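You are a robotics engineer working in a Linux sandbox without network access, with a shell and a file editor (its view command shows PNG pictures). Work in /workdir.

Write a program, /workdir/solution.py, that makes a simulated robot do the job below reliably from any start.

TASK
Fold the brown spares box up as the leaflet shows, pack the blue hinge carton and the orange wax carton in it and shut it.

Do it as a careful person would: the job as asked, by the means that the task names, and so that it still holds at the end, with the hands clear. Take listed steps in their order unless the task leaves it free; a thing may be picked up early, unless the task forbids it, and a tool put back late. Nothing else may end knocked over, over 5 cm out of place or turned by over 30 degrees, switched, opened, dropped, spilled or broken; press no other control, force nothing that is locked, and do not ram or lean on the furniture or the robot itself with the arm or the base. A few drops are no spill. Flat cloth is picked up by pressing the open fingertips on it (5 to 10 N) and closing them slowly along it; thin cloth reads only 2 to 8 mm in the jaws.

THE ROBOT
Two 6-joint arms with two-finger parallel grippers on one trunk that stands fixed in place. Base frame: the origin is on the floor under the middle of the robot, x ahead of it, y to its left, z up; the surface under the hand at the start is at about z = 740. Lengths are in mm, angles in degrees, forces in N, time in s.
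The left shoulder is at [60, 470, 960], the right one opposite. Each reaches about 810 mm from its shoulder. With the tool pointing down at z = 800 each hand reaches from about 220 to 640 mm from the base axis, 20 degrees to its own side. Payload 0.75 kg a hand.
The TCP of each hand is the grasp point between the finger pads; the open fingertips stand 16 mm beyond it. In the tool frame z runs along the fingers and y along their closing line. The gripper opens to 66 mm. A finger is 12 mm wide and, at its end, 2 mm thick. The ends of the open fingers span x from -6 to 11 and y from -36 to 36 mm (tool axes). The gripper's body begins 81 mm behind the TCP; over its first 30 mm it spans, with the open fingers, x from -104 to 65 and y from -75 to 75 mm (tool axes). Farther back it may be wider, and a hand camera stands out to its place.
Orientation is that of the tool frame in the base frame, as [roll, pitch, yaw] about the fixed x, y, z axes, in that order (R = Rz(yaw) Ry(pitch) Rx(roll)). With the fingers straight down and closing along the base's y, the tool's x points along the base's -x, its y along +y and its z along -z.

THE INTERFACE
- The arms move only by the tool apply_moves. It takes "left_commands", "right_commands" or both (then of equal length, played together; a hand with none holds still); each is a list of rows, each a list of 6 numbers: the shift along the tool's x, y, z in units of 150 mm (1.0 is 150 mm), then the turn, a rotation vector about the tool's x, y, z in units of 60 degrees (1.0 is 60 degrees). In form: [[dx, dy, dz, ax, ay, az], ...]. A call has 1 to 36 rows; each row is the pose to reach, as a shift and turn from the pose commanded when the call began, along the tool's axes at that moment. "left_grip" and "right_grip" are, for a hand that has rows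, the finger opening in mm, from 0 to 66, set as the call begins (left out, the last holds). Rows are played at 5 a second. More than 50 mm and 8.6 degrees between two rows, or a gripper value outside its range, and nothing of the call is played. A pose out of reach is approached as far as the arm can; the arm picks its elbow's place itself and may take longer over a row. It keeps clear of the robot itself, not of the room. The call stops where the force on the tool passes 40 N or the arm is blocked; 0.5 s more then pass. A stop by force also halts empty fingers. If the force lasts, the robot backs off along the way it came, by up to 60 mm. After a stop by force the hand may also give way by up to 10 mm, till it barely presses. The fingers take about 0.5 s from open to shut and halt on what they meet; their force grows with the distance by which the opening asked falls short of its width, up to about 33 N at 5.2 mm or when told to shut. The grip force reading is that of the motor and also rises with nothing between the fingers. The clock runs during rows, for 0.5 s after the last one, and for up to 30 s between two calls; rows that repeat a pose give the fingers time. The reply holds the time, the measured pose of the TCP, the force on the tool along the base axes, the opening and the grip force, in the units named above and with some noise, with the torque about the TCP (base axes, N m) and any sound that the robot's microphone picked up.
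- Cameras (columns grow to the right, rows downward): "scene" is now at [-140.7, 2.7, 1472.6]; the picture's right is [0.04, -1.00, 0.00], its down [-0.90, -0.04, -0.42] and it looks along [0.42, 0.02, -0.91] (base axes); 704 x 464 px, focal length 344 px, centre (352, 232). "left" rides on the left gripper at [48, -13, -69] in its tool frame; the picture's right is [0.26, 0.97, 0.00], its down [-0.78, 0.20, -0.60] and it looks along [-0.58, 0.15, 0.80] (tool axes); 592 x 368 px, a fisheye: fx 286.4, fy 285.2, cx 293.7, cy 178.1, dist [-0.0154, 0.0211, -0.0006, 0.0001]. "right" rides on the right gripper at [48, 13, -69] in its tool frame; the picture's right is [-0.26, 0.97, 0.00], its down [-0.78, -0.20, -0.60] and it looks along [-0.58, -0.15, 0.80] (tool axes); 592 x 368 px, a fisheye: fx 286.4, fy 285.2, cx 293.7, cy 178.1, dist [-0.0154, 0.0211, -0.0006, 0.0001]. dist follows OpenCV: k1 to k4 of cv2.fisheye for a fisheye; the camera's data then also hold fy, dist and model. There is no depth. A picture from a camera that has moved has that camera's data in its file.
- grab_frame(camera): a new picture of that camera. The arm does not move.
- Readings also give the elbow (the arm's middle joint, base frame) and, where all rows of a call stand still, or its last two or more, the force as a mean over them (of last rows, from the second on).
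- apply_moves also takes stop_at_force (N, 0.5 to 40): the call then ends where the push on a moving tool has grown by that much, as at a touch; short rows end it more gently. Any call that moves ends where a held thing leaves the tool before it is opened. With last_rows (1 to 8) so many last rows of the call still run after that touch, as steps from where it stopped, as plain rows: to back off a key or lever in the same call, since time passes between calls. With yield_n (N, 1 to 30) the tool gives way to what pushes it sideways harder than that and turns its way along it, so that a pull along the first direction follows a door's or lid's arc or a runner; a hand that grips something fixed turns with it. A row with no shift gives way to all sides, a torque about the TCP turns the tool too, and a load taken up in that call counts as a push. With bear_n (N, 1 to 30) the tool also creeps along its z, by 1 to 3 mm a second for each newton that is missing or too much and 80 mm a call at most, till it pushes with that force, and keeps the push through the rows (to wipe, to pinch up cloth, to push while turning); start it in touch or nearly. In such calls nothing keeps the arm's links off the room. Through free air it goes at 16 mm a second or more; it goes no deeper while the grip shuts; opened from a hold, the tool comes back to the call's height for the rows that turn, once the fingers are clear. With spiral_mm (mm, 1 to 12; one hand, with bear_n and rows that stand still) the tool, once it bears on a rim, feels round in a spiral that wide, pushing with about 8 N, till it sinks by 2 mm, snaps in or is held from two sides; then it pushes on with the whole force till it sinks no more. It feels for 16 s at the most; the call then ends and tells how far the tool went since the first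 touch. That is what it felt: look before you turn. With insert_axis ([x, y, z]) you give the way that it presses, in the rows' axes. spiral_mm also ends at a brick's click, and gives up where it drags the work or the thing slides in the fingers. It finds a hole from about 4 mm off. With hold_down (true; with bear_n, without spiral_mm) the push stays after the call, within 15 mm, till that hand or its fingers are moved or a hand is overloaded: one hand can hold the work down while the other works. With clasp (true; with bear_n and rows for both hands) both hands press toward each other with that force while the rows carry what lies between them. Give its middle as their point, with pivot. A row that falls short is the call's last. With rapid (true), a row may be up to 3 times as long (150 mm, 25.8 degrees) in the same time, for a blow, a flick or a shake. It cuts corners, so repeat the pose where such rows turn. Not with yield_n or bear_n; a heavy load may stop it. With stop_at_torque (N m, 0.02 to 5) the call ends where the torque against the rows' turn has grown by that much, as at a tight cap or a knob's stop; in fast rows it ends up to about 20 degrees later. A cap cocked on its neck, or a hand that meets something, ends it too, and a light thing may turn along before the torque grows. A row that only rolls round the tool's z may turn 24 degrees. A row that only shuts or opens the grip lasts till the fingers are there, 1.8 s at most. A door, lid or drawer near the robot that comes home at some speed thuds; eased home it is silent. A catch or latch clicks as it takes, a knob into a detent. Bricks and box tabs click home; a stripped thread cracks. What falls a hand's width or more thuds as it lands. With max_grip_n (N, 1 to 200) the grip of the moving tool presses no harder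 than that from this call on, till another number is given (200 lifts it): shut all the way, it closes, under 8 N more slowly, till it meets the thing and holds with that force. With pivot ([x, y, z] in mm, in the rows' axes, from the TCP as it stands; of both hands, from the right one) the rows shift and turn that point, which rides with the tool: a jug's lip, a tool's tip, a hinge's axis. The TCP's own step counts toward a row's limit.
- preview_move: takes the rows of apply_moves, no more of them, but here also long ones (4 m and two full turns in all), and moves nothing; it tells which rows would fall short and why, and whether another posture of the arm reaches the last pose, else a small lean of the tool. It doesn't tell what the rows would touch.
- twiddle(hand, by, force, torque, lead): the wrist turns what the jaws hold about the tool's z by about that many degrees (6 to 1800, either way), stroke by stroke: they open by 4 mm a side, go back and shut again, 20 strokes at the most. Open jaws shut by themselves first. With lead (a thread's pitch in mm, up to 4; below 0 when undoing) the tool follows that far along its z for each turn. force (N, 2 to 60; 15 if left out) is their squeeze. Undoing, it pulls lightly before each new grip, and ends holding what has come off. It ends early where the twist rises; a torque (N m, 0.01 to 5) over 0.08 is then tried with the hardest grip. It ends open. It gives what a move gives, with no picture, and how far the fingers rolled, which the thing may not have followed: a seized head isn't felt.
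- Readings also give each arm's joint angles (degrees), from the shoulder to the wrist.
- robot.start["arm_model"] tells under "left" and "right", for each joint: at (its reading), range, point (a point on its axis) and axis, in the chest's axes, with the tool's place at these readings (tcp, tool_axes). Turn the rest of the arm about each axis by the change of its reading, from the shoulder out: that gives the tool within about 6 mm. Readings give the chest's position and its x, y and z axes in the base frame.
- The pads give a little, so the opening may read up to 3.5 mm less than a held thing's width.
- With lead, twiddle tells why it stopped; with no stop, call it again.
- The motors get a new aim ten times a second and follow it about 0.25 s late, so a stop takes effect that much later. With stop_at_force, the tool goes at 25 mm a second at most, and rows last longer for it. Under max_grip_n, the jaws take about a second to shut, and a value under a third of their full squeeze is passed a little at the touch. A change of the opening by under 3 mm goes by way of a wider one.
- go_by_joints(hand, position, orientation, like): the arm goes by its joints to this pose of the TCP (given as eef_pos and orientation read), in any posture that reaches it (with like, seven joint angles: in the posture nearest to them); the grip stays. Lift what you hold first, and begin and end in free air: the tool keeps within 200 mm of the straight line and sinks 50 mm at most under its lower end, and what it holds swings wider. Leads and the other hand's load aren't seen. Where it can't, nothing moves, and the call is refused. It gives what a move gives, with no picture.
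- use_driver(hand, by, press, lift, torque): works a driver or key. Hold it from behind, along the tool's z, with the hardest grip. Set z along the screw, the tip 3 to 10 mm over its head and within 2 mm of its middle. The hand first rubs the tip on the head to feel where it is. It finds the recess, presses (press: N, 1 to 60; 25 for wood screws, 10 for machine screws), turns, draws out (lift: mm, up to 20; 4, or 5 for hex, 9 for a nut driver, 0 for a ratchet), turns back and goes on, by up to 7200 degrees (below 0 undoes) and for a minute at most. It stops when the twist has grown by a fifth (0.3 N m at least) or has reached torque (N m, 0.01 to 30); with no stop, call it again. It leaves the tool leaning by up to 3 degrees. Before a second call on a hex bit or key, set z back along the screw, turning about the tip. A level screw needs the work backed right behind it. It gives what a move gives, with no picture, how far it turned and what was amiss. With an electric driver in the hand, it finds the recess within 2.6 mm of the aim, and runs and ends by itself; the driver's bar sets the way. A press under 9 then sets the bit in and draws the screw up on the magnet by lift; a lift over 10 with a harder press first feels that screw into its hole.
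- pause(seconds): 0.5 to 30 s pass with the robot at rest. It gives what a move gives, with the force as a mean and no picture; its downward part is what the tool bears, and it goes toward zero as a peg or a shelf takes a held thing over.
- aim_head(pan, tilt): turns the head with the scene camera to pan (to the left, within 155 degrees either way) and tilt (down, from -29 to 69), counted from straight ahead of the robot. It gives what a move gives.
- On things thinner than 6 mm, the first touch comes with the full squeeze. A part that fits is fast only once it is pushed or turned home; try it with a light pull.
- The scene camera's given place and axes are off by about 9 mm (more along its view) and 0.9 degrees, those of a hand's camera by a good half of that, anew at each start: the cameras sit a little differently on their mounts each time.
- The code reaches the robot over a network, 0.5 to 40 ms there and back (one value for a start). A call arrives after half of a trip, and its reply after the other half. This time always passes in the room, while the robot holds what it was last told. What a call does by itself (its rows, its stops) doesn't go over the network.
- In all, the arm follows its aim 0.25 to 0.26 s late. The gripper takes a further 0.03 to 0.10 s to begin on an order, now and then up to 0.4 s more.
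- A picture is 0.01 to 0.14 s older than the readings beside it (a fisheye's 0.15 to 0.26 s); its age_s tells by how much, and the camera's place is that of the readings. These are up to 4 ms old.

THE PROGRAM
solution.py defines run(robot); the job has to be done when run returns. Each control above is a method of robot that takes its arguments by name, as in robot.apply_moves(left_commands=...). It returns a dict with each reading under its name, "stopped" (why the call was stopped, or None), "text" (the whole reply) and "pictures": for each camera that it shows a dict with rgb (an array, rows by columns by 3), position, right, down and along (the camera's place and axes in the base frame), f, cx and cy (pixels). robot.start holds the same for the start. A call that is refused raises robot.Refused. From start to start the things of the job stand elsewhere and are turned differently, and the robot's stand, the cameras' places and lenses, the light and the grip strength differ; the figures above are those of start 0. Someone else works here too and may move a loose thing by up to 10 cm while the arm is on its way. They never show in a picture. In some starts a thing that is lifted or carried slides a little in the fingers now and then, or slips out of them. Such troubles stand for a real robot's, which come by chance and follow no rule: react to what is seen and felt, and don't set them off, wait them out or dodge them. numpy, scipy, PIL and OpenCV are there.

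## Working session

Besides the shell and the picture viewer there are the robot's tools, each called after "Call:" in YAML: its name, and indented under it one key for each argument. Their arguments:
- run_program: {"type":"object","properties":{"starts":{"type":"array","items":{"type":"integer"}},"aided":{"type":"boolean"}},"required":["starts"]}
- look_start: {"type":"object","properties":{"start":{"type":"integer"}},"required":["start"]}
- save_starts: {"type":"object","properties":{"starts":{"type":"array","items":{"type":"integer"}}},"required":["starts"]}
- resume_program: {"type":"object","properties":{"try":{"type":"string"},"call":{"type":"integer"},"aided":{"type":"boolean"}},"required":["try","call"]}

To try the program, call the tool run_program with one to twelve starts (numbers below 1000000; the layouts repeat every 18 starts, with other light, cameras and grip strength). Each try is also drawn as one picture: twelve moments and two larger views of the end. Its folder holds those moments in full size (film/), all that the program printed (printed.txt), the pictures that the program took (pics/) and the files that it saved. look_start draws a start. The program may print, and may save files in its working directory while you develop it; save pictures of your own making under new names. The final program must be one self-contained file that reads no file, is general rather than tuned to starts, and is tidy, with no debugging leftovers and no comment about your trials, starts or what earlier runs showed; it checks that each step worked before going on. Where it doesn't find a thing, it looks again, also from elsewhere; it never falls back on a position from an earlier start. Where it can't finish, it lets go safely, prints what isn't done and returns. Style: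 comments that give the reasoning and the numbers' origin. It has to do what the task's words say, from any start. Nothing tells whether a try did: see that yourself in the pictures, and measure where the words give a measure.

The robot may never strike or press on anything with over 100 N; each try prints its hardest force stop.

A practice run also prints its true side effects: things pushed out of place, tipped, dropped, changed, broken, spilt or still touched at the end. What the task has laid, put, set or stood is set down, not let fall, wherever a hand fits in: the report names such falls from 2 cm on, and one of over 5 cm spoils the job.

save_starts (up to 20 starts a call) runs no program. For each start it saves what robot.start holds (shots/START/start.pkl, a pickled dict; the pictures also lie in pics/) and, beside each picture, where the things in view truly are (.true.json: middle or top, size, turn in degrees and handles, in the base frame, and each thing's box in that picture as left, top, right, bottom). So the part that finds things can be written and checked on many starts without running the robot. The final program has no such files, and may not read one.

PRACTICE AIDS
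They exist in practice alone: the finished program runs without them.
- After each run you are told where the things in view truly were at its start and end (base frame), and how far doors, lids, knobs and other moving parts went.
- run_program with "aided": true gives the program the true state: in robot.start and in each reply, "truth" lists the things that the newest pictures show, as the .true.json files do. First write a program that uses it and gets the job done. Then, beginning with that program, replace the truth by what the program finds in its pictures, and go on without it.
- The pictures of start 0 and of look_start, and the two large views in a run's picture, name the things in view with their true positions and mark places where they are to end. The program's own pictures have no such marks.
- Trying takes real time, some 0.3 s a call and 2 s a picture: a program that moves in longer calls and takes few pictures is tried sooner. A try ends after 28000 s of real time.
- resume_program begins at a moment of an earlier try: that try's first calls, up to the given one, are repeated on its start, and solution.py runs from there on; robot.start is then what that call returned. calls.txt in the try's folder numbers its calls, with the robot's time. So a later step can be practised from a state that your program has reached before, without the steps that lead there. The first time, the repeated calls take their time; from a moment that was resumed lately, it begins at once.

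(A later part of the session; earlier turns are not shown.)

```bash
cd /workdir && ls && wc -l src/*.py && diff -r src old/src_096 | head -60
```

```text
calib.pkl
ct.py
cv.py
dv.py
ends.py
ev.py
harness.py
inj.py
kin.py
lg.py
lk.sh
mem.py
mk.py
mock.py
model.py
mont.py
old
pics
replay.py
rp.py
runs
shots
solution.py
src
start0
t.py
t2.py
t3.py
t4.py
t5.py
t6.py
t7.py
t8.py
t9.py
unused.py
v
  171 src/a_geom.py
  129 src/b_box.py
  334 src/c_vision.py
  213 src/d_motion.py
  918 src/e_job.py
    8 src/z_run.py
 1773 total
diff -r src/e_job.py old/src_096/e_job.py
377c377
<         self.stand_by(hand)
---
>         self.move(hand, to(vec(60, -250, 130)))
```

```bash
cd /workdir && cat src/e_job.py
```

```text
# ----------------------------------------------------------------------------- the job

# Where the box is put for each stage (x, y, yaw). Each place lets both hands reach their work,
# keeps them off the chest plate and keeps the lid short of the leaflet that stands behind it.
PLACE_FOR_BACK, PLACE_FOR_FRONT = vec(315, 25, 20), vec(348, 20, 14)
PLACE_FOR_SIDES, PLACE_FOR_LID = vec(425, 0, 0), vec(380, 0, 0)
# Where each hand's carton waits: just outside the 250 mm circle that the blank's sides sweep.
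PARKING = {'left': {'x': 325, 'y': 440, 'yaw': 90}, 'right': {'x': 290, 'y': -290, 'yaw': 90}}
LOW = 14                            # height at which cartons are carried over the table
WALL = {'front': -1, 'back': 1}
# Calibration views, for the right hand: aim point (u, v) on the blank, distance of the fingertips,
# azimuth off the line from the shoulder, dip and roll. They vary every joint as the work does.
CALIBRATION_VIEWS = [(40, -70, 200, 0, 80, 0), (0, -130, 110, 0, 88, 120), (80, -20, 170, 50, 50, 150),
                     (120, -40, 190, 50, 38, 10), (60, 30, 130, 20, 62, -40), (130, -110, 130, 0, 88, -130),
                     (110, -80, 170, -50, 55, -60), (20, -150, 120, -20, 80, 30)]


def place_of(thing):
    return vec(thing['x'], thing['y'], thing['yaw'])


def distance(place, other):
    """How far apart two places of the box are; a degree moves its edges by about 3 mm."""
    return np.abs((place - other) * (1, 1, 3)).max()


def placed(box, place):
    return {**box, 'x': place[0], 'y': place[1], 'yaw': place[2]}


class Job(Rig):

    def __init__(self, robot):
        super().__init__(robot)
        self.parked = set()

    # ------------------------------------------------------------------------- looking

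    def look(self, *hands, unsure=None, closely=False):
        """Fit the box to new pictures; unsure gives the folds that have changed, with their likely angles.

        Returns how far the box lies from where it was thought to be."""
        unsure = unsure or {}
        expected = self.box = {**self.box, **unsure}
        for close, cameras in ((self.close_views(*hands) if closely else [], hands), ([], SIDE)):
            box, share = follow(close + self.views('scene', *cameras), expected, list(unsure))
            if share > 0.35:
                self.box = box
                return distance(place_of(box), place_of(expected))
        raise Trouble('the box is not to be seen')

    def close_views(self, hand):
        """Two views of the hand's side of the box; from afar an ear hardly stands out against the board."""
        s, views = SIDE[hand], []
        for place, azimuth in ((vec(-90, 165 * s, 105), -55), (vec(-15, 160 * s, 115), -90)):
            self.travel(hand, place, pointing(azimuth * s, 73), OPEN)
            views += self.views(hand)
        self.stand_by(hand)
        return views

    def hover(self, hand, place, axes, grip, unsure=None):
        """Stop short of the work and look from there, until the box is where the hand was aimed."""
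        for _ in range(4):
            self.travel(hand, place, axes, grip)
            if self.look(hand, unsure=unsure) < 15:
                return
        raise Trouble('the box keeps moving')

    def require(self, name, angle):
        if self.box[name] < angle:
            raise Trouble(f'the {name} fold stands at only {self.box[name]:.0f} degrees')

    def stand_by(self, hand):
        """Beside the box, out of the scene camera's view of it, with the hand's camera on it."""
        s = SIDE[hand]
        self.let_go(hand)
        self.arms[hand].tip = TIP
        middle = Shape(self.box).points(slice(None), MARK_PLACE).mean(0)
        axes = pointing(-s * np.interp(middle[0], [350, 450], [92, 75]), 62)
        self.travel(hand, *relative(box_frame(self.box), (vec(350, 290 * s, TABLE + 190), axes)), OPEN)

    def find_blank(self):
        """Find the flat blank with the scene camera, turning the head if need be."""
        for pan in (0, 25, -25):
            self.call('aim_head', pan=pan, tilt=55)
            view, = self.views('scene')
            box = search_place([view], {'x': 350, 'y': 0, 'yaw': 0}, 240, 60)
            agreeing, showing = view.agreement(box, camera_on_box(view, box, view.pose))
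            if agreeing > max(0.5 * showing, 60):
                self.box = box
                return view
        raise Trouble('the flat blank is not to be seen')

    def calibration_views(self, hand):
        s, views = SIDE[hand], []
        origin = relative(box_frame(self.box), (shoulder(hand), np.eye(3)))[0]
        for u, v, gap, azimuth, dip, roll in CALIBRATION_VIEWS:
            target = vec(u, -s * v, 0)
            outward = unit((target - origin) * (1, 1, 0))
            axes = pointing(np.degrees(np.arctan2(outward[1], outward[0])) - s * azimuth, dip, -s * roll)
            for inward in (0, 30, -30, 60, -60, 90, 120, 160):
                place = target - gap * axes[:, 2] - inward * outward
                if self.can_reach(hand, place, axes):
                    self.travel(hand, place, axes)
                    views.append((hand, *self.views(hand), self.arms[hand].q))
                    break
        self.stand_by(hand)
        return views

    def survey(self):
        """Find the blank, and use it as a target to calibrate both arms and all three cameras."""
        for hand in SIDE:
            self.stand_by(hand)
        self.find_blank()
        before = place_of(self.box)
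        shots = self.calibration_views('left') + self.calibration_views('right')
        scene = self.find_blank()
        if np.abs(place_of(self.box) - before).max() > 5:
            raise Trouble('the blank was moved during calibration')
        self.calibrate(shots, scene)

    def calibrate(self, shots, scene):
        rough, views = self.box, [view for _, view, _ in shots]
        spread = np.r_[20, 20, 2, ERROR_SPREAD, ERROR_SPREAD]

        def errors(x):
            return {'left': x[3:18], 'right': x[18:]}

        def build(x):
            return (placed(rough, place_of(rough) + x[:3]),
                    [self.arms[hand].camera_pose(q, errors(x)[hand]) for hand, _, q in shots])

        def pose_misfit(x, found):
            box, poses = build(x)
            gaps = [relative(relative(box_frame(box), poses[i]), pose) for i, pose in found.items()]
            return np.concatenate([np.r_[p / 3, turn_vector(R)] for p, R in gaps] + [x / spread])

        # At first the stated camera poses are too far off to match lines by. So each picture is
        # searched on its own, and the arms are fitted to the poses of those that fit well.
        x = np.zeros(len(spread))
        for reach, swing in ((64, 8), (24, 4)):
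            box, poses = build(x)
            found = {}
            for i, view in enumerate(views):
                view.pose = poses[i]
                seen = search_place([view], box, reach, swing)
                pose = camera_on_box(view, seen, view.pose)
                agreeing, showing = view.agreement(seen, pose)
                if agreeing > max(0.68 * showing, 30):
                    found[i] = relative(box_frame(seen), pose)
            x = least_squares(pose_misfit, x, args=(found,), loss='soft_l1', x_scale=spread, max_nfev=20).x
        x = adjust(views, build, spread, (4, 2.5, 2), x)
        box, poses = build(x)
        shares = [np.divide(*np.add(view.agreement(box, pose), (0, 1))) for view, pose in zip(views, poses)]
        for hand in SIDE:
            if sum(share > 0.6 for share, shot in zip(shares, shots) if shot[0] == hand) < 5:
                raise Trouble(f'the pictures of the {hand} hand do not fit together')
        for hand, arm in self.arms.items():
            arm.errors = errors(x)[hand]
            arm.goal = arm.true_pose(arm.aimed)
        stated = stated_pose(scene.picture)
        p, R = relative(stated, compose(box_frame(box), relative(box_frame(rough), scene.pose)))
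        self.scene_error = adjust([scene], lambda y: (box, [nudged(stated, y)]), vec(9, 9, 14, 1, 1, 1),
                                  (6, 3, 2, 2), np.r_[p, turn_vector(R)])
        self.box = box

    # ------------------------------------------------------------------------- holding the box

    def upright(self, hand, place, closing, lean=0):
        """Axes for fingers that point down, leaning away from the shoulder, and close along closing;
        of the two ways round, the one that turns the wrist less."""
        frame = box_frame(self.box)
        azimuth = np.degrees(np.arctan2(closing[0], -closing[1]))
        if pointing(azimuth, 0)[:, 2] @ (place - frame[1].T @ (shoulder(hand) - frame[0])) < 0:
            azimuth += 180
        return pointing(azimuth, 90 - lean)

    def press(self, hand, u, v, force, height=CARD, dip=51):
        """Pin the blank to the table with shut fingers that slant in from the hand's own side."""
        arm, place, ways = self.arms[hand], vec(u, v, height), []
        if not arm.holding:
            arm.tip, axes = vec(7.5, 0, 16), pointing(-103 * SIDE[hand], dip)
            self.travel(hand, place + 40 * (UP - axes[:, 2]), axes, 0)
            ways = [to(place + 12 * UP), to(place + 4 * UP), to(place)]
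        elif arm.holding != ('press', u, v):
            # With only its front wall up, the blank would tip onto its lid; so the fingers stay low.
            ways = [to(), to(self.where(hand)[0] + 7 * UP), to(place + 7 * UP), to(place)]
        self.move(hand, *ways, to(push=-force * UP))
        arm.holding = 'press', u, v

    def clamp_front(self, hand, v, destination):
        """Hold the box by its front wall, v mm to the hand's side, after sliding it to a destination."""
        arm, s = self.arms[hand], SIDE[hand]
        if arm.holding == ('clamp', v):
            return
        if not self.arms[OTHER[hand]].pins_blank:
            self.stand_by(OTHER[hand])
        self.let_go(hand)
        # The tips stay 10 mm above the packed cartons, and the hand comes and goes by the front,
        # since the bent flap overhangs the box.
        arm.tip, place, axes = TIP, vec(-66.5, v * s, 32), pointing(-90 * s, 75, 180)
        self.hover(hand, place + (-35, 30 * s, 67), axes, 44)
        self.move(hand, to(place + 42 * UP, axes), to(place))
        self.move(hand, grip=0)
        if not 0.8 < arm.opening < 6:
            raise Trouble('the front wall is not in the jaws')
        if self.arms[OTHER[hand]].pins_blank:
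            self.stand_by(OTHER[hand])
        if distance(place_of(self.box), destination) > 12:
            self.drag(hand, place + UP, axes, destination)
        self.move(hand, to(push=-8 * UP))
        arm.holding = 'clamp', v

    def drag(self, hand, place, axes, *destinations):
        """Slide the box, held at the given pose, through places on the table."""
        ways, last = [], place_of(self.box)
        for destination in destinations:
            count = int(np.abs((destination - last) * (1, 1, 4)).max() / 18) + 1
            ways += [to(*relative(box_frame(self.box), compose(box_frame(placed({}, stop)), (place, axes))))
                     for stop in np.linspace(last, destination, count + 1)[1:]]
            last = destination
        self.move(hand, *ways)
        self.box = placed(self.box, last)

    def let_go(self, hand):
        arm = self.arms[hand]
        if not arm.holding:
            return
        place, axes = self.where(hand)
        if arm.holding[0] == 'clamp':
            self.move(hand)
            self.move(hand, to(), to(), to(), to(place + 42 * UP), to(place + (-35, 30 * SIDE[hand], 67)), grip=30)
        else:
            self.move(hand, to(), to(place + 9 * UP), to(place + 40 * (UP - axes[:, 2])))
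        arm.holding = None

    def way_out(self, hand):
        """Waypoints that take an empty hand clear: over the lid, over the walls or out to its side."""
        (place, axes), s = self.where(hand), SIDE[hand]
        if 'flap' in self.box and abs(place[1]) < 45 and place[2] > 55:
            return [to(place - 50 * axes[:, 2]), to(vec(place[0] - 20, 50 * s, 235)), to(vec(0, 160 * s, 235))]
        if axes[2, 2] < -sin(35):
            return [to(place + max(110 - place[2], 0) * UP)]
        return [to(place + max(190 - abs(place[1]), 0) * s * Y)]

    def back_off(self):
        """After trouble: stop pushing, put down what is held and draw the hands out the way they came in."""
        self.call('pause', seconds=0.5)
        for hand, arm in sorted(self.arms.items(), key=lambda item: bool(item[1].holding)):
            if not arm.pins_blank:
                arm.tip = TIP
                arm.settle()
            self.by_joints(hand, arm.aim(arm.goal, arm.push), arm.q)
            if arm.load and arm.opening > 38:
                place = self.where(hand)[0]
                self.lift(hand, max(100 - place[2], 0) * (abs(place[1]) < 170))
                self.put_aside(hand)
            elif not arm.holding:
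                arm.load = None
                self.move(hand, grip=min(OPEN, arm.opening + 16))
                self.move(hand, *self.way_out(hand))
            if not arm.pins_blank:
                self.stand_by(hand)

    # ------------------------------------------------------------------------- front and back wall

    def crank(self, hand, name, u, crease, length, axes):
        """Give a flat end panel a first bend, so that a finger can get at it.

        Nothing gets under board that lies on the table. So the jaws span the panel: one tip pins
        its crease, the other presses on its cut edge, and the hand rocks 30 degrees about the
        first. The edge comes up by friction, and the panel keeps about a third of that angle."""
        arm, s = self.arms[hand], SIDE[hand]
        place, down = vec(u, s * (crease + length + 4 - 66.3), CARD), -14 * UP
        inner, low_edge = -np.sign(s * axes[1, 1]), 7.5 if axes[2, 0] < 0 else -3.3
        # Rocked 2.6 degrees outward, the outer tip stands on the table as the inner one meets the board.
        arm.tip, landing = vec(low_edge, 33.3 * inner, 16), rot(X, -2.6 * s) @ axes
        self.hover(hand, place + 70 * UP, landing, OPEN)
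        self.move(hand, to(place + 12 * UP, landing), to(place + 4 * UP), to(place), to(push=down))
        arm.tip = vec(low_edge, 31 * inner, 16)
        self.move(hand, *[to(place, push=down)] * 4, grip=52, squeeze=12)
        self.move(hand, to(place, rot(X, 30 * s) @ axes, down))
        held = arm.opening > 56.5                   # a tip that slips off the edge closes to about 54
        arm.tip = vec(low_edge, 33.3 * inner, 16)
        self.move(hand, *[to(place, push=-4 * UP)] * 2, to(place + 4 * UP, rot(X, 15 * s) @ axes),
                  to(place + 50 * UP, axes), grip=OPEN)
        self.box[name] = 10 if held else 0
        if not held:
            raise Trouble(f'the finger slipped off the {name} panel')

    def ear_axes(self, hand, wall):
        return self.upright(hand, vec(90 * WALL[wall], 105 * SIDE[hand], 0), Y, 15 if wall == 'back' else -8)
< truncated lines 293-646 >
...and, place, axes):
        """Take a held carton to a pose along a straight line, with the wrist turning the way it can."""
        arm, start = self.arms[hand], self.where(hand)[0]
        middle = arm.true_pose((arm.aimed + arm.readings_for(self.in_base(hand, place, axes))) / 2)
        self.move(hand, to((start + place) / 2, relative(box_frame(self.box), middle)[1]), to(place, axes))
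        self.check_load(hand)

    def set_down(self, hand, place):
        """Lower a held carton, and open the jaws only if it has got down."""
        arm = self.arms[hand]
        self.move(hand, to(place + 8 * UP), to(place))
        if self.where(hand, measured=True)[0][2] > place[2] + 15:
            raise Trouble(f'something is in the way of the {arm.load[0]}')
        arm.load = None
        self.move(hand, grip=min(OPEN, arm.opening + 8))
        self.move(hand, to(place + 30 * UP), to(place + (-25, 0, 100)))

    def put_aside(self, hand):
        """Take the held carton to its parking place, at its present height."""
        arm = self.arms[hand]
        poses = [compose(self.carton_pose({**PARKING[hand], 'yaw': yaw}), arm.load[1]) for yaw in (90, -90)]
        place, axes = min(poses, key=lambda pose: abs(arm.readings_for(self.in_base(hand, *pose))[5]))
        self.carry(hand, vec(*place[:2], self.where(hand)[0][2]), axes)
        self.set_down(hand, place)

    def draw_out(self, name, carton):
        """Slide a carton away from the chest plate by its top, where the fingertips stick better than the table."""
        hand, size = CARTONS[name][:2]
        base_axes, down = rot(UP, -self.box['yaw']), -10 * UP
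        self.arms[hand].tip, outward = vec(-3.3, 0, 16), base_axes[:, 0]
        self.travel(hand, self.carton_pose(carton, 110)[0] + 30 * outward, base_axes @ pointing(0, 125), OPEN)
        top = self.carton_pose(self.locate(name, self.views(hand)) or carton, size[2])[0]
        self.move(hand, to(top + 12 * UP), to(top), to(push=down), to(top + 70 * outward, push=down), to(),
                  grip=24, step=12)
        self.lift(hand, 90)
        self.stand_by(hand)
        return self.find(name)

    def park(self, name, carton):
        """Move a carton to where it is out of the blank's way and lies right for packing."""
        hand = CARTONS[name][0]
        if carton['x'] - 76 * abs(sin(carton['yaw'])) < 194:        # the finger rail would have no room
            carton = self.draw_out(name, carton)
        offset = place_of(carton) - place_of(PARKING[hand])
        if np.linalg.norm(offset[:2]) < 20 and abs(sin(offset[2])) < sin(20):
            return carton
        self.pick(name, carton)
        self.put_aside(hand)
        return PARKING[hand]

    def park_cartons(self):
        """Park each carton as soon as the blank has left its place free."""
        for name, (hand, *_) in CARTONS.items():
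            middle, R = self.carton_pose(PARKING[hand])
            ends = middle + np.outer((-30, 0, 30), R[:, 0])
            if name not in self.parked and max(depth_in(panel, ends).max() for panel in NAMES) < -35:
                self.stand_by(hand)
                self.park(name, self.find(name))
                self.stand_by(hand)
                self.parked.add(name)

    def packed(self, name):
        """Whether the carton lies flat on the box's floor, for only then do two cameras agree on its
        place, and leaves room for flap and wings and for the fingers that bring the other carton."""
        hand, size = CARTONS[name][:2]
        s = SIDE[hand]
        self.travel(hand, vec(-45, 150 * s, 190), pointing(-60 * s, 70, 90 * s), OPEN)
        places = [self.locate(name, [view], TABLE + CARD) for view in self.views(hand, 'scene')]
        self.stand_by(hand)
        if not all(places):
            return False
        (middle, R), (other_middle, _) = map(self.carton_pose, places)
        reach = np.abs(R) @ size / 2
        return (np.linalg.norm(middle - other_middle) < 12 and -57 < middle[0] - reach[0] < 30
                and abs(middle[1]) + reach[1] < 90 and (hand == 'right' or middle[1] - reach[1] > -2))

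    def pack(self, name):
        """Lay a carton lengthwise from front to back in its hand's half of the box."""
        hand = CARTONS[name][0]
        arm, s = self.arms[hand], SIDE[hand]

        def target():
            poses = [compose((vec(2, 34 * s, CARD), rot(UP, yaw)), arm.load[1]) for yaw in (0, 180)]
            return max(poses, key=lambda pose: pose[1][0, 0])

        if self.arms[OTHER[hand]].holding:
            self.stand_by(OTHER[hand])
        carton = self.find(name)
        inside = depth_in('floor', self.carton_pose(carton)[0]) > 0
        # The hand leans toward the robot with its bracket on that side, to stay clear of the open lid.
        offset = self.pick(name, carton if inside else self.park(name, carton), 15, 180)
        ways = []
        if not inside:
            self.look()
            self.carry(hand, vec(-30, 185 * s, self.where(hand)[0][2]), target()[1])
            self.look()
            if np.linalg.norm(self.load_offset(hand, LOW) - offset) > 9:    # it may hang by the fingertips alone
                raise Trouble(f'the {name} has slid in the jaws')
            ways = [to(self.where(hand)[0] + 75 * UP), to(vec(-20, 34 * s, 94), target()[1]), to(target()[0] + 70 * UP)]
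        place, axes = target()
        self.move(hand, *ways, to(place + LOW * UP, axes))
        self.check_load(hand)
        self.set_down(hand, place)
        if not self.packed(name):
            raise Trouble(f'the {name} does not lie well in the box')

    # ------------------------------------------------------------------------- the lid

    def fold_flap(self):
        """Clamp the tuck flap from the side and roll it forward; of 115 degrees about half stay."""
        hand, arm = 'right', self.arms['right']
        self.clamp_front('left', 30, PLACE_FOR_LID)
        self.look(hand, unsure={name: self.box.get(name, 0) for name in ('lid', 'flap')})
        start = self.box['flap']

        def at(angle, v=80):
            return to(on_panel({**self.box, 'flap': angle}, 'flap', 286, -v),
                      rot(Y, 90 - self.box['back'] - self.box['lid'] - angle) @ pointing(90, 0, 180))

        arm.tip = TIP
        self.travel(hand, *at(start, 170)[:2], 50)
        self.move(hand, at(start))
        self.move(hand, grip=0, squeeze=15)
        self.move(hand, *map(at, arc(start, 115)))
        self.move(hand, *map(at, arc(115, 62)))
        self.move(hand, to(), to(), to(), at(62, 170), grip=30)
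        self.stand_by(hand)
        self.look(hand, unsure={'lid': self.box['lid'], 'flap': 58, 'right wing': self.box['right wing']})
        self.require('flap', 40)

    def fold_wing(self, hand):
        """Push a wing round with the back of a finger, then pinch it nearly flat against the lid,
        so that it stays at about 87 degrees and goes in by itself."""
        arm, s, name, opening = self.arms[hand], SIDE[hand], f'{hand} wing', 56
        if not self.arms[OTHER[hand]].holding:
            self.clamp_front(OTHER[hand], 30, PLACE_FOR_LID)
            self.look(hand, unsure={'lid': self.box['lid'], name: self.box.get(name, 0)})

        def at(angle, gap=2, radius=42):
            # The push also tips back wall and lid forward, until it points along their creases.
            folds = {'back': np.interp(angle, [0, 15, 40, 90], [self.box['back'], 93, 93, 89]), name: angle,
                     'lid': np.interp(angle, [0, 15, 40, 90], [0, 8, 8, 0]) + self.box['lid']}
            return to(on_panel(folds, name, 182, s * (97.6 + radius), -gap),
                      pointing(-s * np.interp(angle, [0, 90], [100, 90]), 20),
                      panel_poses(folds)[name][1][:, 2] * np.interp(angle, [0, 15, 40, 90], [0, 5, 5, 3.5]))

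        arm.tip = vec(2, -s * (opening / 2 + 1), 16)
        self.travel(hand, *at(0, 25, 90)[:2], opening)
        self.move(hand, at(0, 15))
        for begin in (0, 45, 90):
            self.move(hand, *map(at, arc(begin, begin + 45, 5)))
        arm.tip, place = TIP, on_panel({**self.box, 'back': 89}, 'lid', 190, 67 * s, 5)
        self.move(hand, *[to(place)] * 5, grip=12)
        self.move(hand, to(place), to(place - 20 * X), grip=OPEN)       # the 54 mm wing swings free between the jaws
        self.move(hand, to(place + (-20, 120 * s, 25)))
        self.stand_by(hand)
        self.look(hand, unsure={'back': 89, 'lid': self.box['lid'], name: 87})
        self.require(name, 80)

    def tuck_flap(self):
        """Straddle lid and flap, which bends the flap under, and swing both down till it is behind the front wall.

        To pass that wall the flap needs 103 degrees. It gets about 120 and no more, since its
        spring against the wall is what keeps the lid shut."""
        hand, arm, lid, flap = 'right', self.arms['right'], self.box['lid'], self.box['flap']

        def push(angle, along):
            # Across the lid it meets the crease's moment; along it, it keeps the flap bent under.
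            return rot(Y, -angle) @ vec(np.interp(angle - lid, [0, 13], [1, -2]), 0, -along)

        def on_flap(angle, bend, along, gap=0):
            return to(on_panel({**self.box, 'lid': angle, 'flap': bend}, 'flap', 294, -15, -CARD / 2 - gap),
                      rot(Y, min(33 - angle, 5)) @ pointing(90, np.interp(angle, [0, 28], [62, 78])),
                      push(angle, along) * (gap == 0))

        # The creases take more force than the light box needs to slide, so it is pinned by its left wall.
        self.press('left', -35, 106, 12, height=66, dip=25)
        arm.tip, (place, axes, _) = vec(4, 22, 16), on_flap(lid, flap, 0, 11)
        self.travel(hand, place + (0, -90, 30), axes, 44)
        self.move(hand, to(place))
        self.box['back'] = 91                       # pulled forward, it rests on its ears
        self.move(hand, on_flap(max(lid, 14), flap + 8, 2), on_flap(max(lid, 22), max(flap + 16, 90), 4),
                  on_flap(max(lid, 28), 117, 5), step=4)
        # The board sticks to the fingertips, so the swing starts from where the one on the lid really is.
        arm.tip = vec(4, -22, 16)
        place, axes = self.where(hand, measured=True)
        hinge = on_panel({'back': 91}, 'lid', 129.4, place[1], -CARD / 2)
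        start = np.degrees(np.arctan2(hinge[0] - place[0], place[2] - hinge[2]))

        def swung(angle):
            R = rot(Y, start - angle)
            return to(hinge + R @ (place - hinge), R @ axes, push(angle, 5 * cos(angle)))

        # Swung faster than about 2 degrees a row, the lid would take the box along.
        self.move(hand, *map(swung, arc(start, 71, 5)), step=2.5)
        # The hand rights itself on the lid and so lets the flap spring against the wall. The jaws
        # open only once the front finger is above that wall.
        self.move(hand, to(swung(76)[0], rot(Y, -22) @ pointing(90, 78), -2 * UP), step=3)
        for tilt, opening in ((11, 50), (0, 58)):
            arm.tip = vec(4, -opening / 2, 16)
            self.move(hand, to(swung(76)[0], rot(Y, -tilt) @ pointing(90, 78), -2 * UP), grip=opening, step=3)
        self.stand_by('left')
        self.look('left', unsure={'lid': 76, 'flap': 100})
        self.require('lid', 62)
        self.require('flap', 85)

    def shut_lid(self):
        """Tuck the flap in and press the lid shut with one finger."""
        hand, arm = 'right', self.arms['right']

        def on_lid(angle):
            return on_panel({'back': 90, 'lid': angle}, 'lid', 220, -15, -CARD / 2)

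        if self.box['lid'] < 15 and distance(place_of(self.box), PLACE_FOR_LID) > 40:
            self.clamp_front('left', 30, PLACE_FOR_LID)
        for either in SIDE:
            self.stand_by(either)
        self.look(*SIDE, unsure={name: self.box[name] for name in ('lid', 'flap')})
        if self.box['lid'] < 62:                    # only a flap behind the front wall keeps it lower
            self.tuck_flap()
        else:
            arm.tip = vec(4, -29, 16)
            self.travel(hand, on_lid(self.box['lid']) + 50 * UP, pointing(90, 78), 58)
        self.move(hand, to(on_lid(91), rot(Y, 8) @ pointing(90, 78), -7 * UP), step=3)
        self.call('pause', seconds=20)              # the lid's crease relaxes meanwhile
        self.move(hand, to(on_lid(91) + 10 * UP), to(on_lid(91) + 90 * UP))
        self.stand_by(hand)
        self.box['flap'] = 88
        self.look(*SIDE, unsure={'lid': 90, 'left wing': 90, 'right wing': 90})
        for name, angle in (('lid', 85), ('left wing', 45), ('right wing', 45)):
            self.require(name, angle)

    # ------------------------------------------------------------------------- the whole

    def steps(self):
        """The leaflet's order. Each step comes with the folds that it may leave at any angle if it fails."""
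        steps = [('find the blank', self.survey, []),
                 ('move the cartons aside', self.park_cartons, []),
                 ('bring the blank within reach', self.fetch_blank, ['left back ear']),
                 ('start the back wall', partial(self.start_wall, 'back'), ['back', 'right back ear']),
                 ('move the cartons aside', self.park_cartons, []),
                 ('start the front wall', partial(self.start_wall, 'front'), ['front', 'right front ear']),
                 ('fold up the front wall', self.fold_front, ['front']),
                 ('fold up the back wall', self.fold_back, ['back'])]
        for hand in ('left', 'right'):
            steps += [(f'fold in the {hand} ears', partial(self.fold_ears, hand), [])]
        for hand in ('right', 'left'):
            folds = [f'{hand} outer', f'{hand} inner']
            steps += [(f'raise the {hand} wall', partial(self.raise_side, hand), folds),
                      (f'lock the {hand} wall', partial(self.lock_side, hand), folds)]
        steps += [(f'pack the {name}', partial(self.pack, name), []) for name in CARTONS]
        steps += [('fold the tuck flap', self.fold_flap, ['flap'])]
        for hand in ('right', 'left'):
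            steps += [(f'fold the {hand} wing', partial(self.fold_wing, hand), [f'{hand} wing'])]
        return steps + [('shut the lid', self.shut_lid, ['lid', 'flap'])]

    def attempt(self, what, step, folds):
        """Do one step. After trouble the hands back off, and the step starts again from what is seen then."""
        for again in range(5):
            try:
                if again:
                    self.back_off()
                if again and step != self.survey:
                    self.look(*SIDE, unsure={name: self.box.get(name, 0) for name in folds})
                step()
                return True
            except (Trouble, self.robot.Refused) as trouble:
                print(f'Trying to {what}: {trouble}')
        with suppress(Trouble, self.robot.Refused):
            self.back_off()
            self.stand_by('left')
        return False
```

```bash
cd /workdir && sed -n 290,650p src/e_job.py
```

```text
    def ear_axes(self, hand, wall):
        return self.upright(hand, vec(90 * WALL[wall], 105 * SIDE[hand], 0), Y, 15 if wall == 'back' else -8)

    def take_ear(self, hand, wall, *destinations):
        """Crank an ear up, grip it from edge to edge (56 mm) and slide the blank by it."""
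        arm, s, k, ear = self.arms[hand], SIDE[hand], WALL[wall], f'{hand} {wall} ear'
        if self.box.get(ear, 0) < 7:
            self.crank(hand, ear, 88 * k, 105, 63, self.ear_axes(hand, wall))
        # The tips stay just above the neighbouring flat panel, and the raised ear is between them.
        arm.tip, place = TIP, vec(96.7 * k, 136 * s, 5.3)
        axes = self.upright(hand, place, X)
        self.hover(hand, place + 70 * UP, axes, OPEN, {ear: self.box[ear]})
        self.require(ear, 4)
        self.move(hand, to(place + 10 * UP, axes), to(place))
        self.move(hand, grip=44)
        if not 51 < arm.opening < 60:
            raise Trouble(f'the {ear} is not in the jaws')
        self.drag(hand, place + 2 * UP, axes, *destinations)
        return place, axes

    def fetch_blank(self):
        """Where the right hand cannot reach its back ear, the left hand first brings the blank over."""
        self.arms['right'].tip = TIP
        if not self.can_reach('right', vec(97, -120, 5), pointing(0, 90)):
            self.take_ear('left', 'back', vec(*PLACE_FOR_BACK[:2], self.box['yaw']), PLACE_FOR_BACK - (0, 0, 8))
            self.move('left', grip=OPEN)
            self.lift('left', 60)
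            self.stand_by('left')
            self.look()

    def start_wall(self, wall):
        """Bend a long wall by its ear, as far as the hand can tilt; about 20 degrees of that stay."""
        hand, k = 'right', WALL[wall]
        if self.box.get(wall, 0) > 13:
            return
        self.let_go('left')
        # The blank is drawn in before it is turned, so that its lid does not sweep far back.
        route = [vec(*PLACE_FOR_BACK[:2], self.box['yaw']), PLACE_FOR_BACK] if wall == 'back' else [PLACE_FOR_FRONT]
        place, axes = self.take_ear(hand, wall, *route)
        crease, peak = vec(66.5 * k, place[1], CARD / 2), 56 if wall == 'back' else 50

        def at(angle):
            # The ear is held a little raised, so that the inner tip clears the side wall beside it.
            R = rot(Y, -k * angle)
            return to(crease + R @ (place - crease + (0, 2, 7)), R @ rot(X, -6) @ axes)

        self.press('left', 12, 65, 16)
        self.move(hand, at(0), *map(at, arc(0, peak)), *[at(peak)] * 8, *map(at, arc(peak, 22)))
        self.move(hand, grip=OPEN)
        place, axes = self.where(hand)
        self.move(hand, to(place - 10 * axes[:, 2]), to(place - 80 * axes[:, 2]))
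        self.look(hand, unsure={wall: 21, f'{hand} {wall} ear': 12})
        self.require(wall, 13)

    def fold_front(self):
        """Hook a finger under the front wall and push it over. A crease keeps only about 60 % of
        the angle at which it is held for some seconds, so an upright wall takes 155 degrees."""
        hand, arm, v = 'right', self.arms['right'], -42

        def at(angle, force=1):
            if angle <= 90:             # the wall's edge slides up the slanted finger
                height = np.interp(angle, [22, 55, 90], [6, 38, 49])
                return to(vec(-68 - 62.5 * cos(angle), v, height), push=vec(4, 0, 2 * cos(angle)) * force)
            radius = np.interp(angle, [90, 130], [48, 55])
            return to(on_panel({'front': angle}, 'front', -66.5 - radius, v, -CARD / 2),
                      push=vec(sin(angle), 0, cos(angle)) * 5 * force)

        self.press('left', 12, 65, 13)
        start = self.box['front']
        if start < 35:
            # Left bent, the cranked ear would prop the wall on the side panel past 90 degrees.
            # Pressing it flat takes the wall down with it, which springs back to 10 degrees.
            arm.tip, place, start = TIP, vec(-92, -150, CARD), 10
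            self.travel(hand, place + 60 * UP, pointing(90, 75), 0)
            self.move(hand, to(place + 10 * UP), *[to(place, push=-7 * UP)] * 9)
            self.lift(hand, 60)
        arm.tip, place = vec(2, 33.3, 16), at(start)[0] - X * np.interp(start, [22, 60], [2, 15])
        self.travel(hand, place + 64 * UP, pointing(90, 58), OPEN)
        self.move(hand, to(place))
        self.move(hand, *map(at, arc(start, 90, 10)))
        self.look(hand, unsure={'front': 80})       # the sliding edge drags the blank along by some 15 mm
        self.require('front', 55)
        for begin, end, step in ((80, 135, 10), (135, 155, 2)):
            self.move(hand, *map(at, arc(begin, end, step)))
        self.call('pause', seconds=15)
        self.move(hand, *[at(angle, 0) for angle in arc(155, 90, 20)], to(vec(-100, v, 40)), to(vec(-100, v - 30, 90)))
        self.stand_by(hand)
        self.look(hand, unsure={'front': 90, 'left front ear': -33, 'right front ear': -33})
        self.require('front', 75)

    def fold_back(self):
        """Clamp the lid's right wing and swing back wall and lid over, past the front wall."""
        hand, arm, helper = 'right', self.arms['right'], self.arms['left']

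        def at(angle, v=120, force=0):
            # The wing's own fold and a slant of the hand keep the gripper's body off the table.
            wing, slant = np.interp(angle, [22, 150], [20, -16]), np.interp(angle, [22, 90, 150], [22, -10, -20])
            return to(on_panel({'back': angle, 'right wing': wing}, 'right wing', 208, -v),
                      rot(Y, 90 - angle) @ rot(UP, -wing) @ rot(X, slant) @ pointing(90, 0, 180),
                      force * vec(-2 * sin(angle), 0, -np.interp(angle, [22, 90], [0, 3])))

        def on_wall(angle):
            return on_panel({'back': angle}, 'back', 131, 50, -CARD / 2)

        if distance(place_of(self.box), PLACE_FOR_FRONT) > 15:      # the wing would be out of reach
            self.clamp_front(hand, 62, PLACE_FOR_FRONT)
        self.press('left', 15, 200, 16)
        self.let_go(hand)
        arm.tip, start = TIP, max(self.box['back'], 32)
        if start < 45:
            axes = rot(Y, 85) @ rot(UP, -24) @ rot(X, 22) @ pointing(90, 0, 180)
            self.travel(hand, vec(185, -200, 90), axes, OPEN)
            self.move(hand, to(vec(185, -185, 56)), to(vec(196, -120, 56)))
        else:
            self.travel(hand, *at(start, 200)[:2], OPEN)
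        self.move(hand, at(start))
        self.move(hand, grip=0, squeeze=15)
        if arm.opening < 0.8:
            raise Trouble('the wing is not in the jaws')
        for begin, end in ((start, 90), (90, 130), (130, 149)):
            self.move(hand, *[at(angle, force=1) for angle in arc(begin, end, 10)])
        self.move(hand, to(push=(1, 0, -5)))
        # From here on the lid's crease would give instead, so the left hand presses the wall itself.
        self.let_go('left')
        helper.tip = TIP
        self.travel('left', on_wall(141) + 45 * UP, pointing(-90, 58))
        self.move('left', to(on_wall(141)))
        self.play({'left': self.path('left', [to(on_wall(146), push=-12 * UP), to(on_wall(160), push=-18 * UP)], 1.2),
                   hand: self.path(hand, [to(*at(152)[:2], -3 * UP)], 1)})
        self.call('pause', seconds=15)
        self.move('left', to(on_wall(146)), to(on_wall(138)), to(on_wall(141) + 60 * UP))
        self.press('left', 15, 200, 12)
        self.move(hand, *[at(angle, force=(angle - 94) / 65) for angle in arc(152, 94)])
        self.move(hand, to(), to(), to(), at(94, 200), grip=OPEN)
        self.let_go('left')
        self.stand_by(hand)
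        self.look(hand, unsure={'back': 87, 'lid': 0, 'right wing': 0, 'left back ear': -33, 'right back ear': -33})
        self.require('back', 80)

    # ------------------------------------------------------------------------- ears and side walls

    def fold_ears(self, hand):
        """Sweep both ears of one side round their upright creases with shut fingers."""
        arm, s = self.arms[hand], SIDE[hand]
        ears = {wall: f'{hand} {wall} ear' for wall in ('back', 'front')}
        # Azimuth, dip and roll at the start and the end of the sweep; they keep the hand clear of
        # the lid, of the table and of the other hand.
        postures = {'back': vec((105, 40, 30), (62, 40, 90)), 'front': vec((70, 68, 10), (95, 38, 25))}

        def at(wall, angle, gap=3, force=0):
            folds, (first, last) = {wall: 91, ears[wall]: angle}, postures[wall] * (-s, 1, -s)
            u = WALL[wall] * (66.5 + np.interp(angle, [-10, 60], [19, 28]))
            return to(on_panel(folds, ears[wall], u, 153 * s, -CARD / 2 - gap),
                      pointing(*first + (last - first) * max(angle, 0) / 146),
                      panel_poses(folds)[ears[wall]][1][:, 2] * force)

        self.clamp_front(OTHER[hand], 62, PLACE_FOR_SIDES)
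        self.look(hand, unsure={ear: self.box.get(ear, 0) for ear in ears.values()}, closely=True)
        for wall, ear in ears.items():
            # Folding a wall over bends its ears outward, by up to 45 degrees.
            arm.tip, start = TIP, min(self.box[ear], -42)
            place, axes, _ = at(wall, start, 20)
            self.travel(hand, place + (0, 25 * s * (wall == 'back'), 55), axes, 0)
            self.move(hand, to(place))
            for begin, end in ((start, 80), (80, 146)):
                self.move(hand, *[at(wall, angle, force=1.3) for angle in arc(begin, end, 10)])
            self.call('pause', seconds=2)
            self.move(hand, *[at(wall, angle) for angle in arc(146, 65, 25)], to(at(wall, 65)[0] + (0, 20 * s, 50)))
        self.look(hand, unsure=dict.fromkeys(ears.values(), 80), closely=True)
        for ear in ears.values():
            self.require(ear, 62)

    @staticmethod
    def side_posture(hand, dip):
        """Axes for the side walls: the jaws close across the wall, tilted out by 90 - dip."""
        return rot(X, SIDE[hand] * (dip - 90)) @ pointing(0, 83, 180)

    def on_side(self, hand, outer, rolled, force, radius, gap=2):
        """Waypoint behind the inner wall, radius mm from its crease, with the outer wall at one angle and
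        the double crease above it rolled by another; the lower crease of the two takes most of that."""
        top, name = np.interp(rolled, [10, 20, 45, 115], [0, 4, 22, 90]), f'{hand} inner'
        folds = {f'{hand} outer': outer, f'{hand} top': top, name: rolled - top}
        return to(on_panel(folds, name, -6, SIDE[hand] * (178.1 + radius), -gap), self.side_posture(hand, 76),
                  panel_poses(folds)[name][1][:, 2] * force)

    def hook_side(self, hand):
        """Hook the outer finger under the edge of a side wall and stand it up; half of that angle stays."""
        s, at, axes = SIDE[hand], partial(self.on_side, hand), self.side_posture(hand, 76)
        self.travel(hand, vec(-6, 254 * s, 40), axes, OPEN)
        self.move(hand, to(vec(-6, 250 * s, 15)), to(vec(-6, 247 * s, 2.5)), to(vec(-6, 233 * s, 2.5), push=-s * Y))
        # The edge stays 10 mm up the finger. Made to slide under load, it could stick and buckle the wall.
        self.move(hand, *[to(at(angle, 19, 0, 61.6)[0] + 10 * axes[:, 2], push=(0, -3 * s, 1.5))
                          for angle in arc(0, 24)], step=12)
        self.move(hand, *[at(angle, 20, 1.5, 52) for angle in arc(24, 88)])
        self.move(hand, *[at(angle, 15, 0, 52) for angle in arc(88, 36, 15)])
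        self.look(hand, unsure={f'{hand} outer': 43, f'{hand} inner': 13})
        self.require(f'{hand} outer', 25)

    def raise_side(self, hand):
        """Stand a side wall up and break the lower of its two top creases."""
        arm, s, at = self.arms[hand], SIDE[hand], partial(self.on_side, hand)
        outer, top, inner = (f'{hand} {part}' for part in ('outer', 'top', 'inner'))
        self.clamp_front(OTHER[hand], 62, PLACE_FOR_SIDES)
        slope = sum(self.box.get(name, 0) for name in (outer, top, inner))
        if slope < 7:
            self.crank(hand, inner, -8, 178.1, 61.6, pointing(0, 82, 180))
        arm.tip = vec(2, -33 * s, 16)
        if slope < 50:
            self.hook_side(hand)
        else:
            self.travel(hand, vec(-6, 210 * s, 115), self.side_posture(hand, 76), OPEN)
        start, rolled = self.box[outer], self.box.get(top, 0) + self.box[inner]
        self.move(hand, at(start, rolled, 0, 14, 18))
        self.move(hand, *[at(angle, rolled + 6, 2, 14) for angle in arc(start, 89)])
        # Pushed close to the double crease, its lower half gives first, which the tabs need to reach their slots.
        self.move(hand, *[to(at(90, angle, 0, 13 + angle / 22)[0], push=(0, -3.5 * s, -2 * sin(angle)))
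                          for angle in arc(rolled + 8, 110)])
        self.move(hand, at(90, 70, 0, 18), at(70, 60, 0, 18), at(48, 55, 0, 20, 6), to(vec(-6, 160 * s, 115)))
        self.box[top], self.clicks = 35, 0
        self.look(hand, unsure={outer: 48, inner: 14})
        self.require(outer, 40)

    def roll_side(self, hand):
        """Stand a side wall up again and wipe its inner wall down over the ears; the jaws end astride both."""
        arm, s, opening, at = self.arms[hand], SIDE[hand], 28, partial(self.on_side, hand)
        if self.box[f'{hand} top'] + self.box[f'{hand} inner'] < 85:
            # The inner wall still points up, so the back of the inner finger gets behind it.
            arm.tip = vec(2, s * (opening / 2 + 1), 16)
            self.travel(hand, vec(-6, 160 * s, 115), self.side_posture(hand, 76), opening)
            self.move(hand, at(48, 55, 0, 18, 6))
            self.move(hand, *[at(angle, rolled, angle / 30, 17) for angle, rolled in ((65, 70), (80, 85), (90, 105))],
                      step=10)
        else:
            # Rolled before, it lies on the ears, where a finger would jam it; open and tilted, the jaws clear it.
            arm.tip = vec(2, -s * OPEN / 2, 16)
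            self.travel(hand, vec(-6, 175 * s, 100), self.side_posture(hand, 64), OPEN)
            self.move(hand, to(vec(-6, 175 * s, 46)))
            for width in (OPEN, 53, 40, opening):
                arm.tip = vec(2, -s * width / 2, 16)
                self.move(hand, to(vec(-6, 110 * s, 48), push=-3 * s * Y), grip=width, step=8)
        arm.tip = vec(2, -s * opening / 2, 16)
        self.move(hand, *[to(vec(-6, 109.5 * s, height), self.side_posture(hand, dip), (0, -3 * s, -3))
                          for height, dip in ((46, 78), (37, 86), (30, 90), (14, 90))], step=6)

    def lock_side(self, hand):
        """Roll the inner wall over the ears, squeeze the double wall and slide down it till the tabs click."""
        arm, s = self.arms[hand], SIDE[hand]
        outer, top, inner = (f'{hand} {part}' for part in ('outer', 'top', 'inner'))
        self.clamp_front(OTHER[hand], 62, PLACE_FOR_SIDES)
        self.roll_side(hand)
        self.call('pause', seconds=6)               # the lower crease sets, and will draw the tabs down
        arm.tip = TIP
        for _ in range(6):
            # Rising while the jaws shut eases the tabs over the floor. A light grip frees the ears
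            # between the walls, so that the inner wall can follow the fingers down.
            self.move(hand, to(vec(-6, 105 * s, 24)), grip=0, step=3)
            self.move(hand, grip=0, squeeze=4)
            self.move(hand, *[to(vec(-6, 105.5 * s, 10), push=-7 * UP)] * 5, step=3)
            if self.clicks < 2:
                self.move(hand, *[to(push=-5 * UP)] * 4, grip=9.5)
            if self.clicks >= 2:
                break
            self.move(hand, to(vec(-6, 105 * s, 22)))
        self.move(hand, to(vec(-6, 105 * s, 20)), grip=30)
        self.lift(hand, 70)
        self.box.update(dict.fromkeys((outer, top, inner, f'{hand} front ear', f'{hand} back ear'), 90))
        self.stand_by(hand)
        self.look(hand, unsure={outer: 90})
        self.require(outer, 78)
        # The tabs click a millimetre before they are right down. Fingers laid across the rim level it.
        self.box[outer] = 90
        self.press(hand, -6, 98 * s, 9, height=66, dip=20)
        self.call('pause', seconds=3)
        self.stand_by(hand)
        if not self.clicks:
            raise Trouble('the tabs have not clicked home')

    # ------------------------------------------------------------------------- the cartons

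    def locate(self, name, views, base=TABLE):
        """The carton's place from the first of these views in which its outline fits, or None."""
        fits = [find_carton(view, name, self.box, base) for view in views]
        return next((place for good in (0.88, 0.75) for place, fit in fits if fit > good), None)

    def find(self, name):
        """Look for a carton with the scene camera, then with its hand's camera all over that half of the table."""
        hand = CARTONS[name][0]
        place = self.locate(name, self.views('scene'))
        for x, y, dip in ((330, 330, 125), (330, 330, 85), (480, 380, 85), (350, 150, 85), (320, 150, 120)):
            if place:
                break
            self.arms[hand].tip = TIP
            pose = vec(x, y * SIDE[hand], TABLE + 250), pointing(0, dip)
            self.travel(hand, *relative(box_frame(self.box), pose), OPEN)
            place = self.locate(name, self.views(hand, 'scene'))
        if not place:
            raise Trouble(f'the {name} is not to be seen')
        return place

    def carton_grasp(self, hand, carton, lean, roll):
        """A pose that grips a carton across its width: at its middle, or as near to that as can be reached."""
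        middle, R = self.carton_pose(carton)
        choices = product((0, 12, -12, 24, -24, 36, -36), (0, 14, -14, 28, -28))
        for tilt, along in sorted(choices, key=lambda choice: np.hypot(*choice)):
            place = middle + along * R[:, 0] + 5 * UP
            axes = self.upright(hand, place, R[:, 1], lean + tilt) @ rot(UP, roll)
            if self.can_reach(hand, place, axes):
                return place, axes
        raise Trouble('the carton cannot be reached')

    def carton_pose(self, carton, height=0):
        """A carton's frame, at the middle of its underside, in the box frame."""
        middle, R = relative(box_frame(self.box), box_frame(carton))
        return middle + height * UP, R

    def pick(self, name, carton, lean=0, roll=0):
        """Grip a carton and raise it just off its ground; gives its offset in the jaws."""
        hand = CARTONS[name][0]
        arm = self.arms[hand]
        arm.tip = TIP
        for _ in range(4):
            place, axes = self.carton_grasp(hand, carton, lean, roll)
            self.travel(hand, place + 90 * UP, axes, OPEN)
            aimed_at, carton = carton, self.locate(name, self.views(hand)) or self.find(name)
            if np.linalg.norm(place_of(carton)[:2] - place_of(aimed_at)[:2]) < 20:
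                break
        place, axes = self.carton_grasp(hand, carton, lean, roll)
        self.travel(hand, place + 70 * UP, axes)
        self.move(hand, to(place), step=12)
        if self.where(hand, measured=True)[0][2] > place[2] + 8:
            raise Trouble(f'a finger has come down on the {name}')
        self.move(hand, to(), to(), grip=30, squeeze=20)
        arm.load = name, relative(self.carton_pose(carton), self.where(hand, measured=True))
        offset = self.load_offset(hand, 0)
        self.lift(hand, LOW)
        self.check_load(hand)
        if np.linalg.norm(offset) > 12:             # the box leaves it 15 mm at either end
            raise Trouble(f'the {name} is gripped off its middle')
        return offset

    def check_load(self, hand):
        arm = self.arms[hand]
        name = arm.load[0]
        if abs(arm.opening - CARTONS[name][1][1]) > 5:
            arm.load = None
            raise Trouble(f'the {name} is not in the jaws')

    def load_offset(self, hand, height):
        """How far off its intended seat the hand's camera sees a carton held at this height, in the tool's axes."""
        name, (p, R) = self.arms[hand].load
        carton = self.locate(name, self.views(hand), TABLE + height)
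        if not carton:
            return np.zeros(3)
        return relative(self.where(hand, measured=True), self.carton_pose(carton, height))[0] + R.T @ p

    def carry(self, hand, place, axes):
        """Take a held carton to a pose along a straight line, with the wrist turning the way it can."""
        arm, start = self.arms[hand], self.where(hand)[0]
        middle = arm.true_pose((arm.aimed + arm.readings_for(self.in_base(hand, place, axes))) / 2)
        self.move(hand, to((start + place) / 2, relative(box_frame(self.box), middle)[1]), to(place, axes))
```

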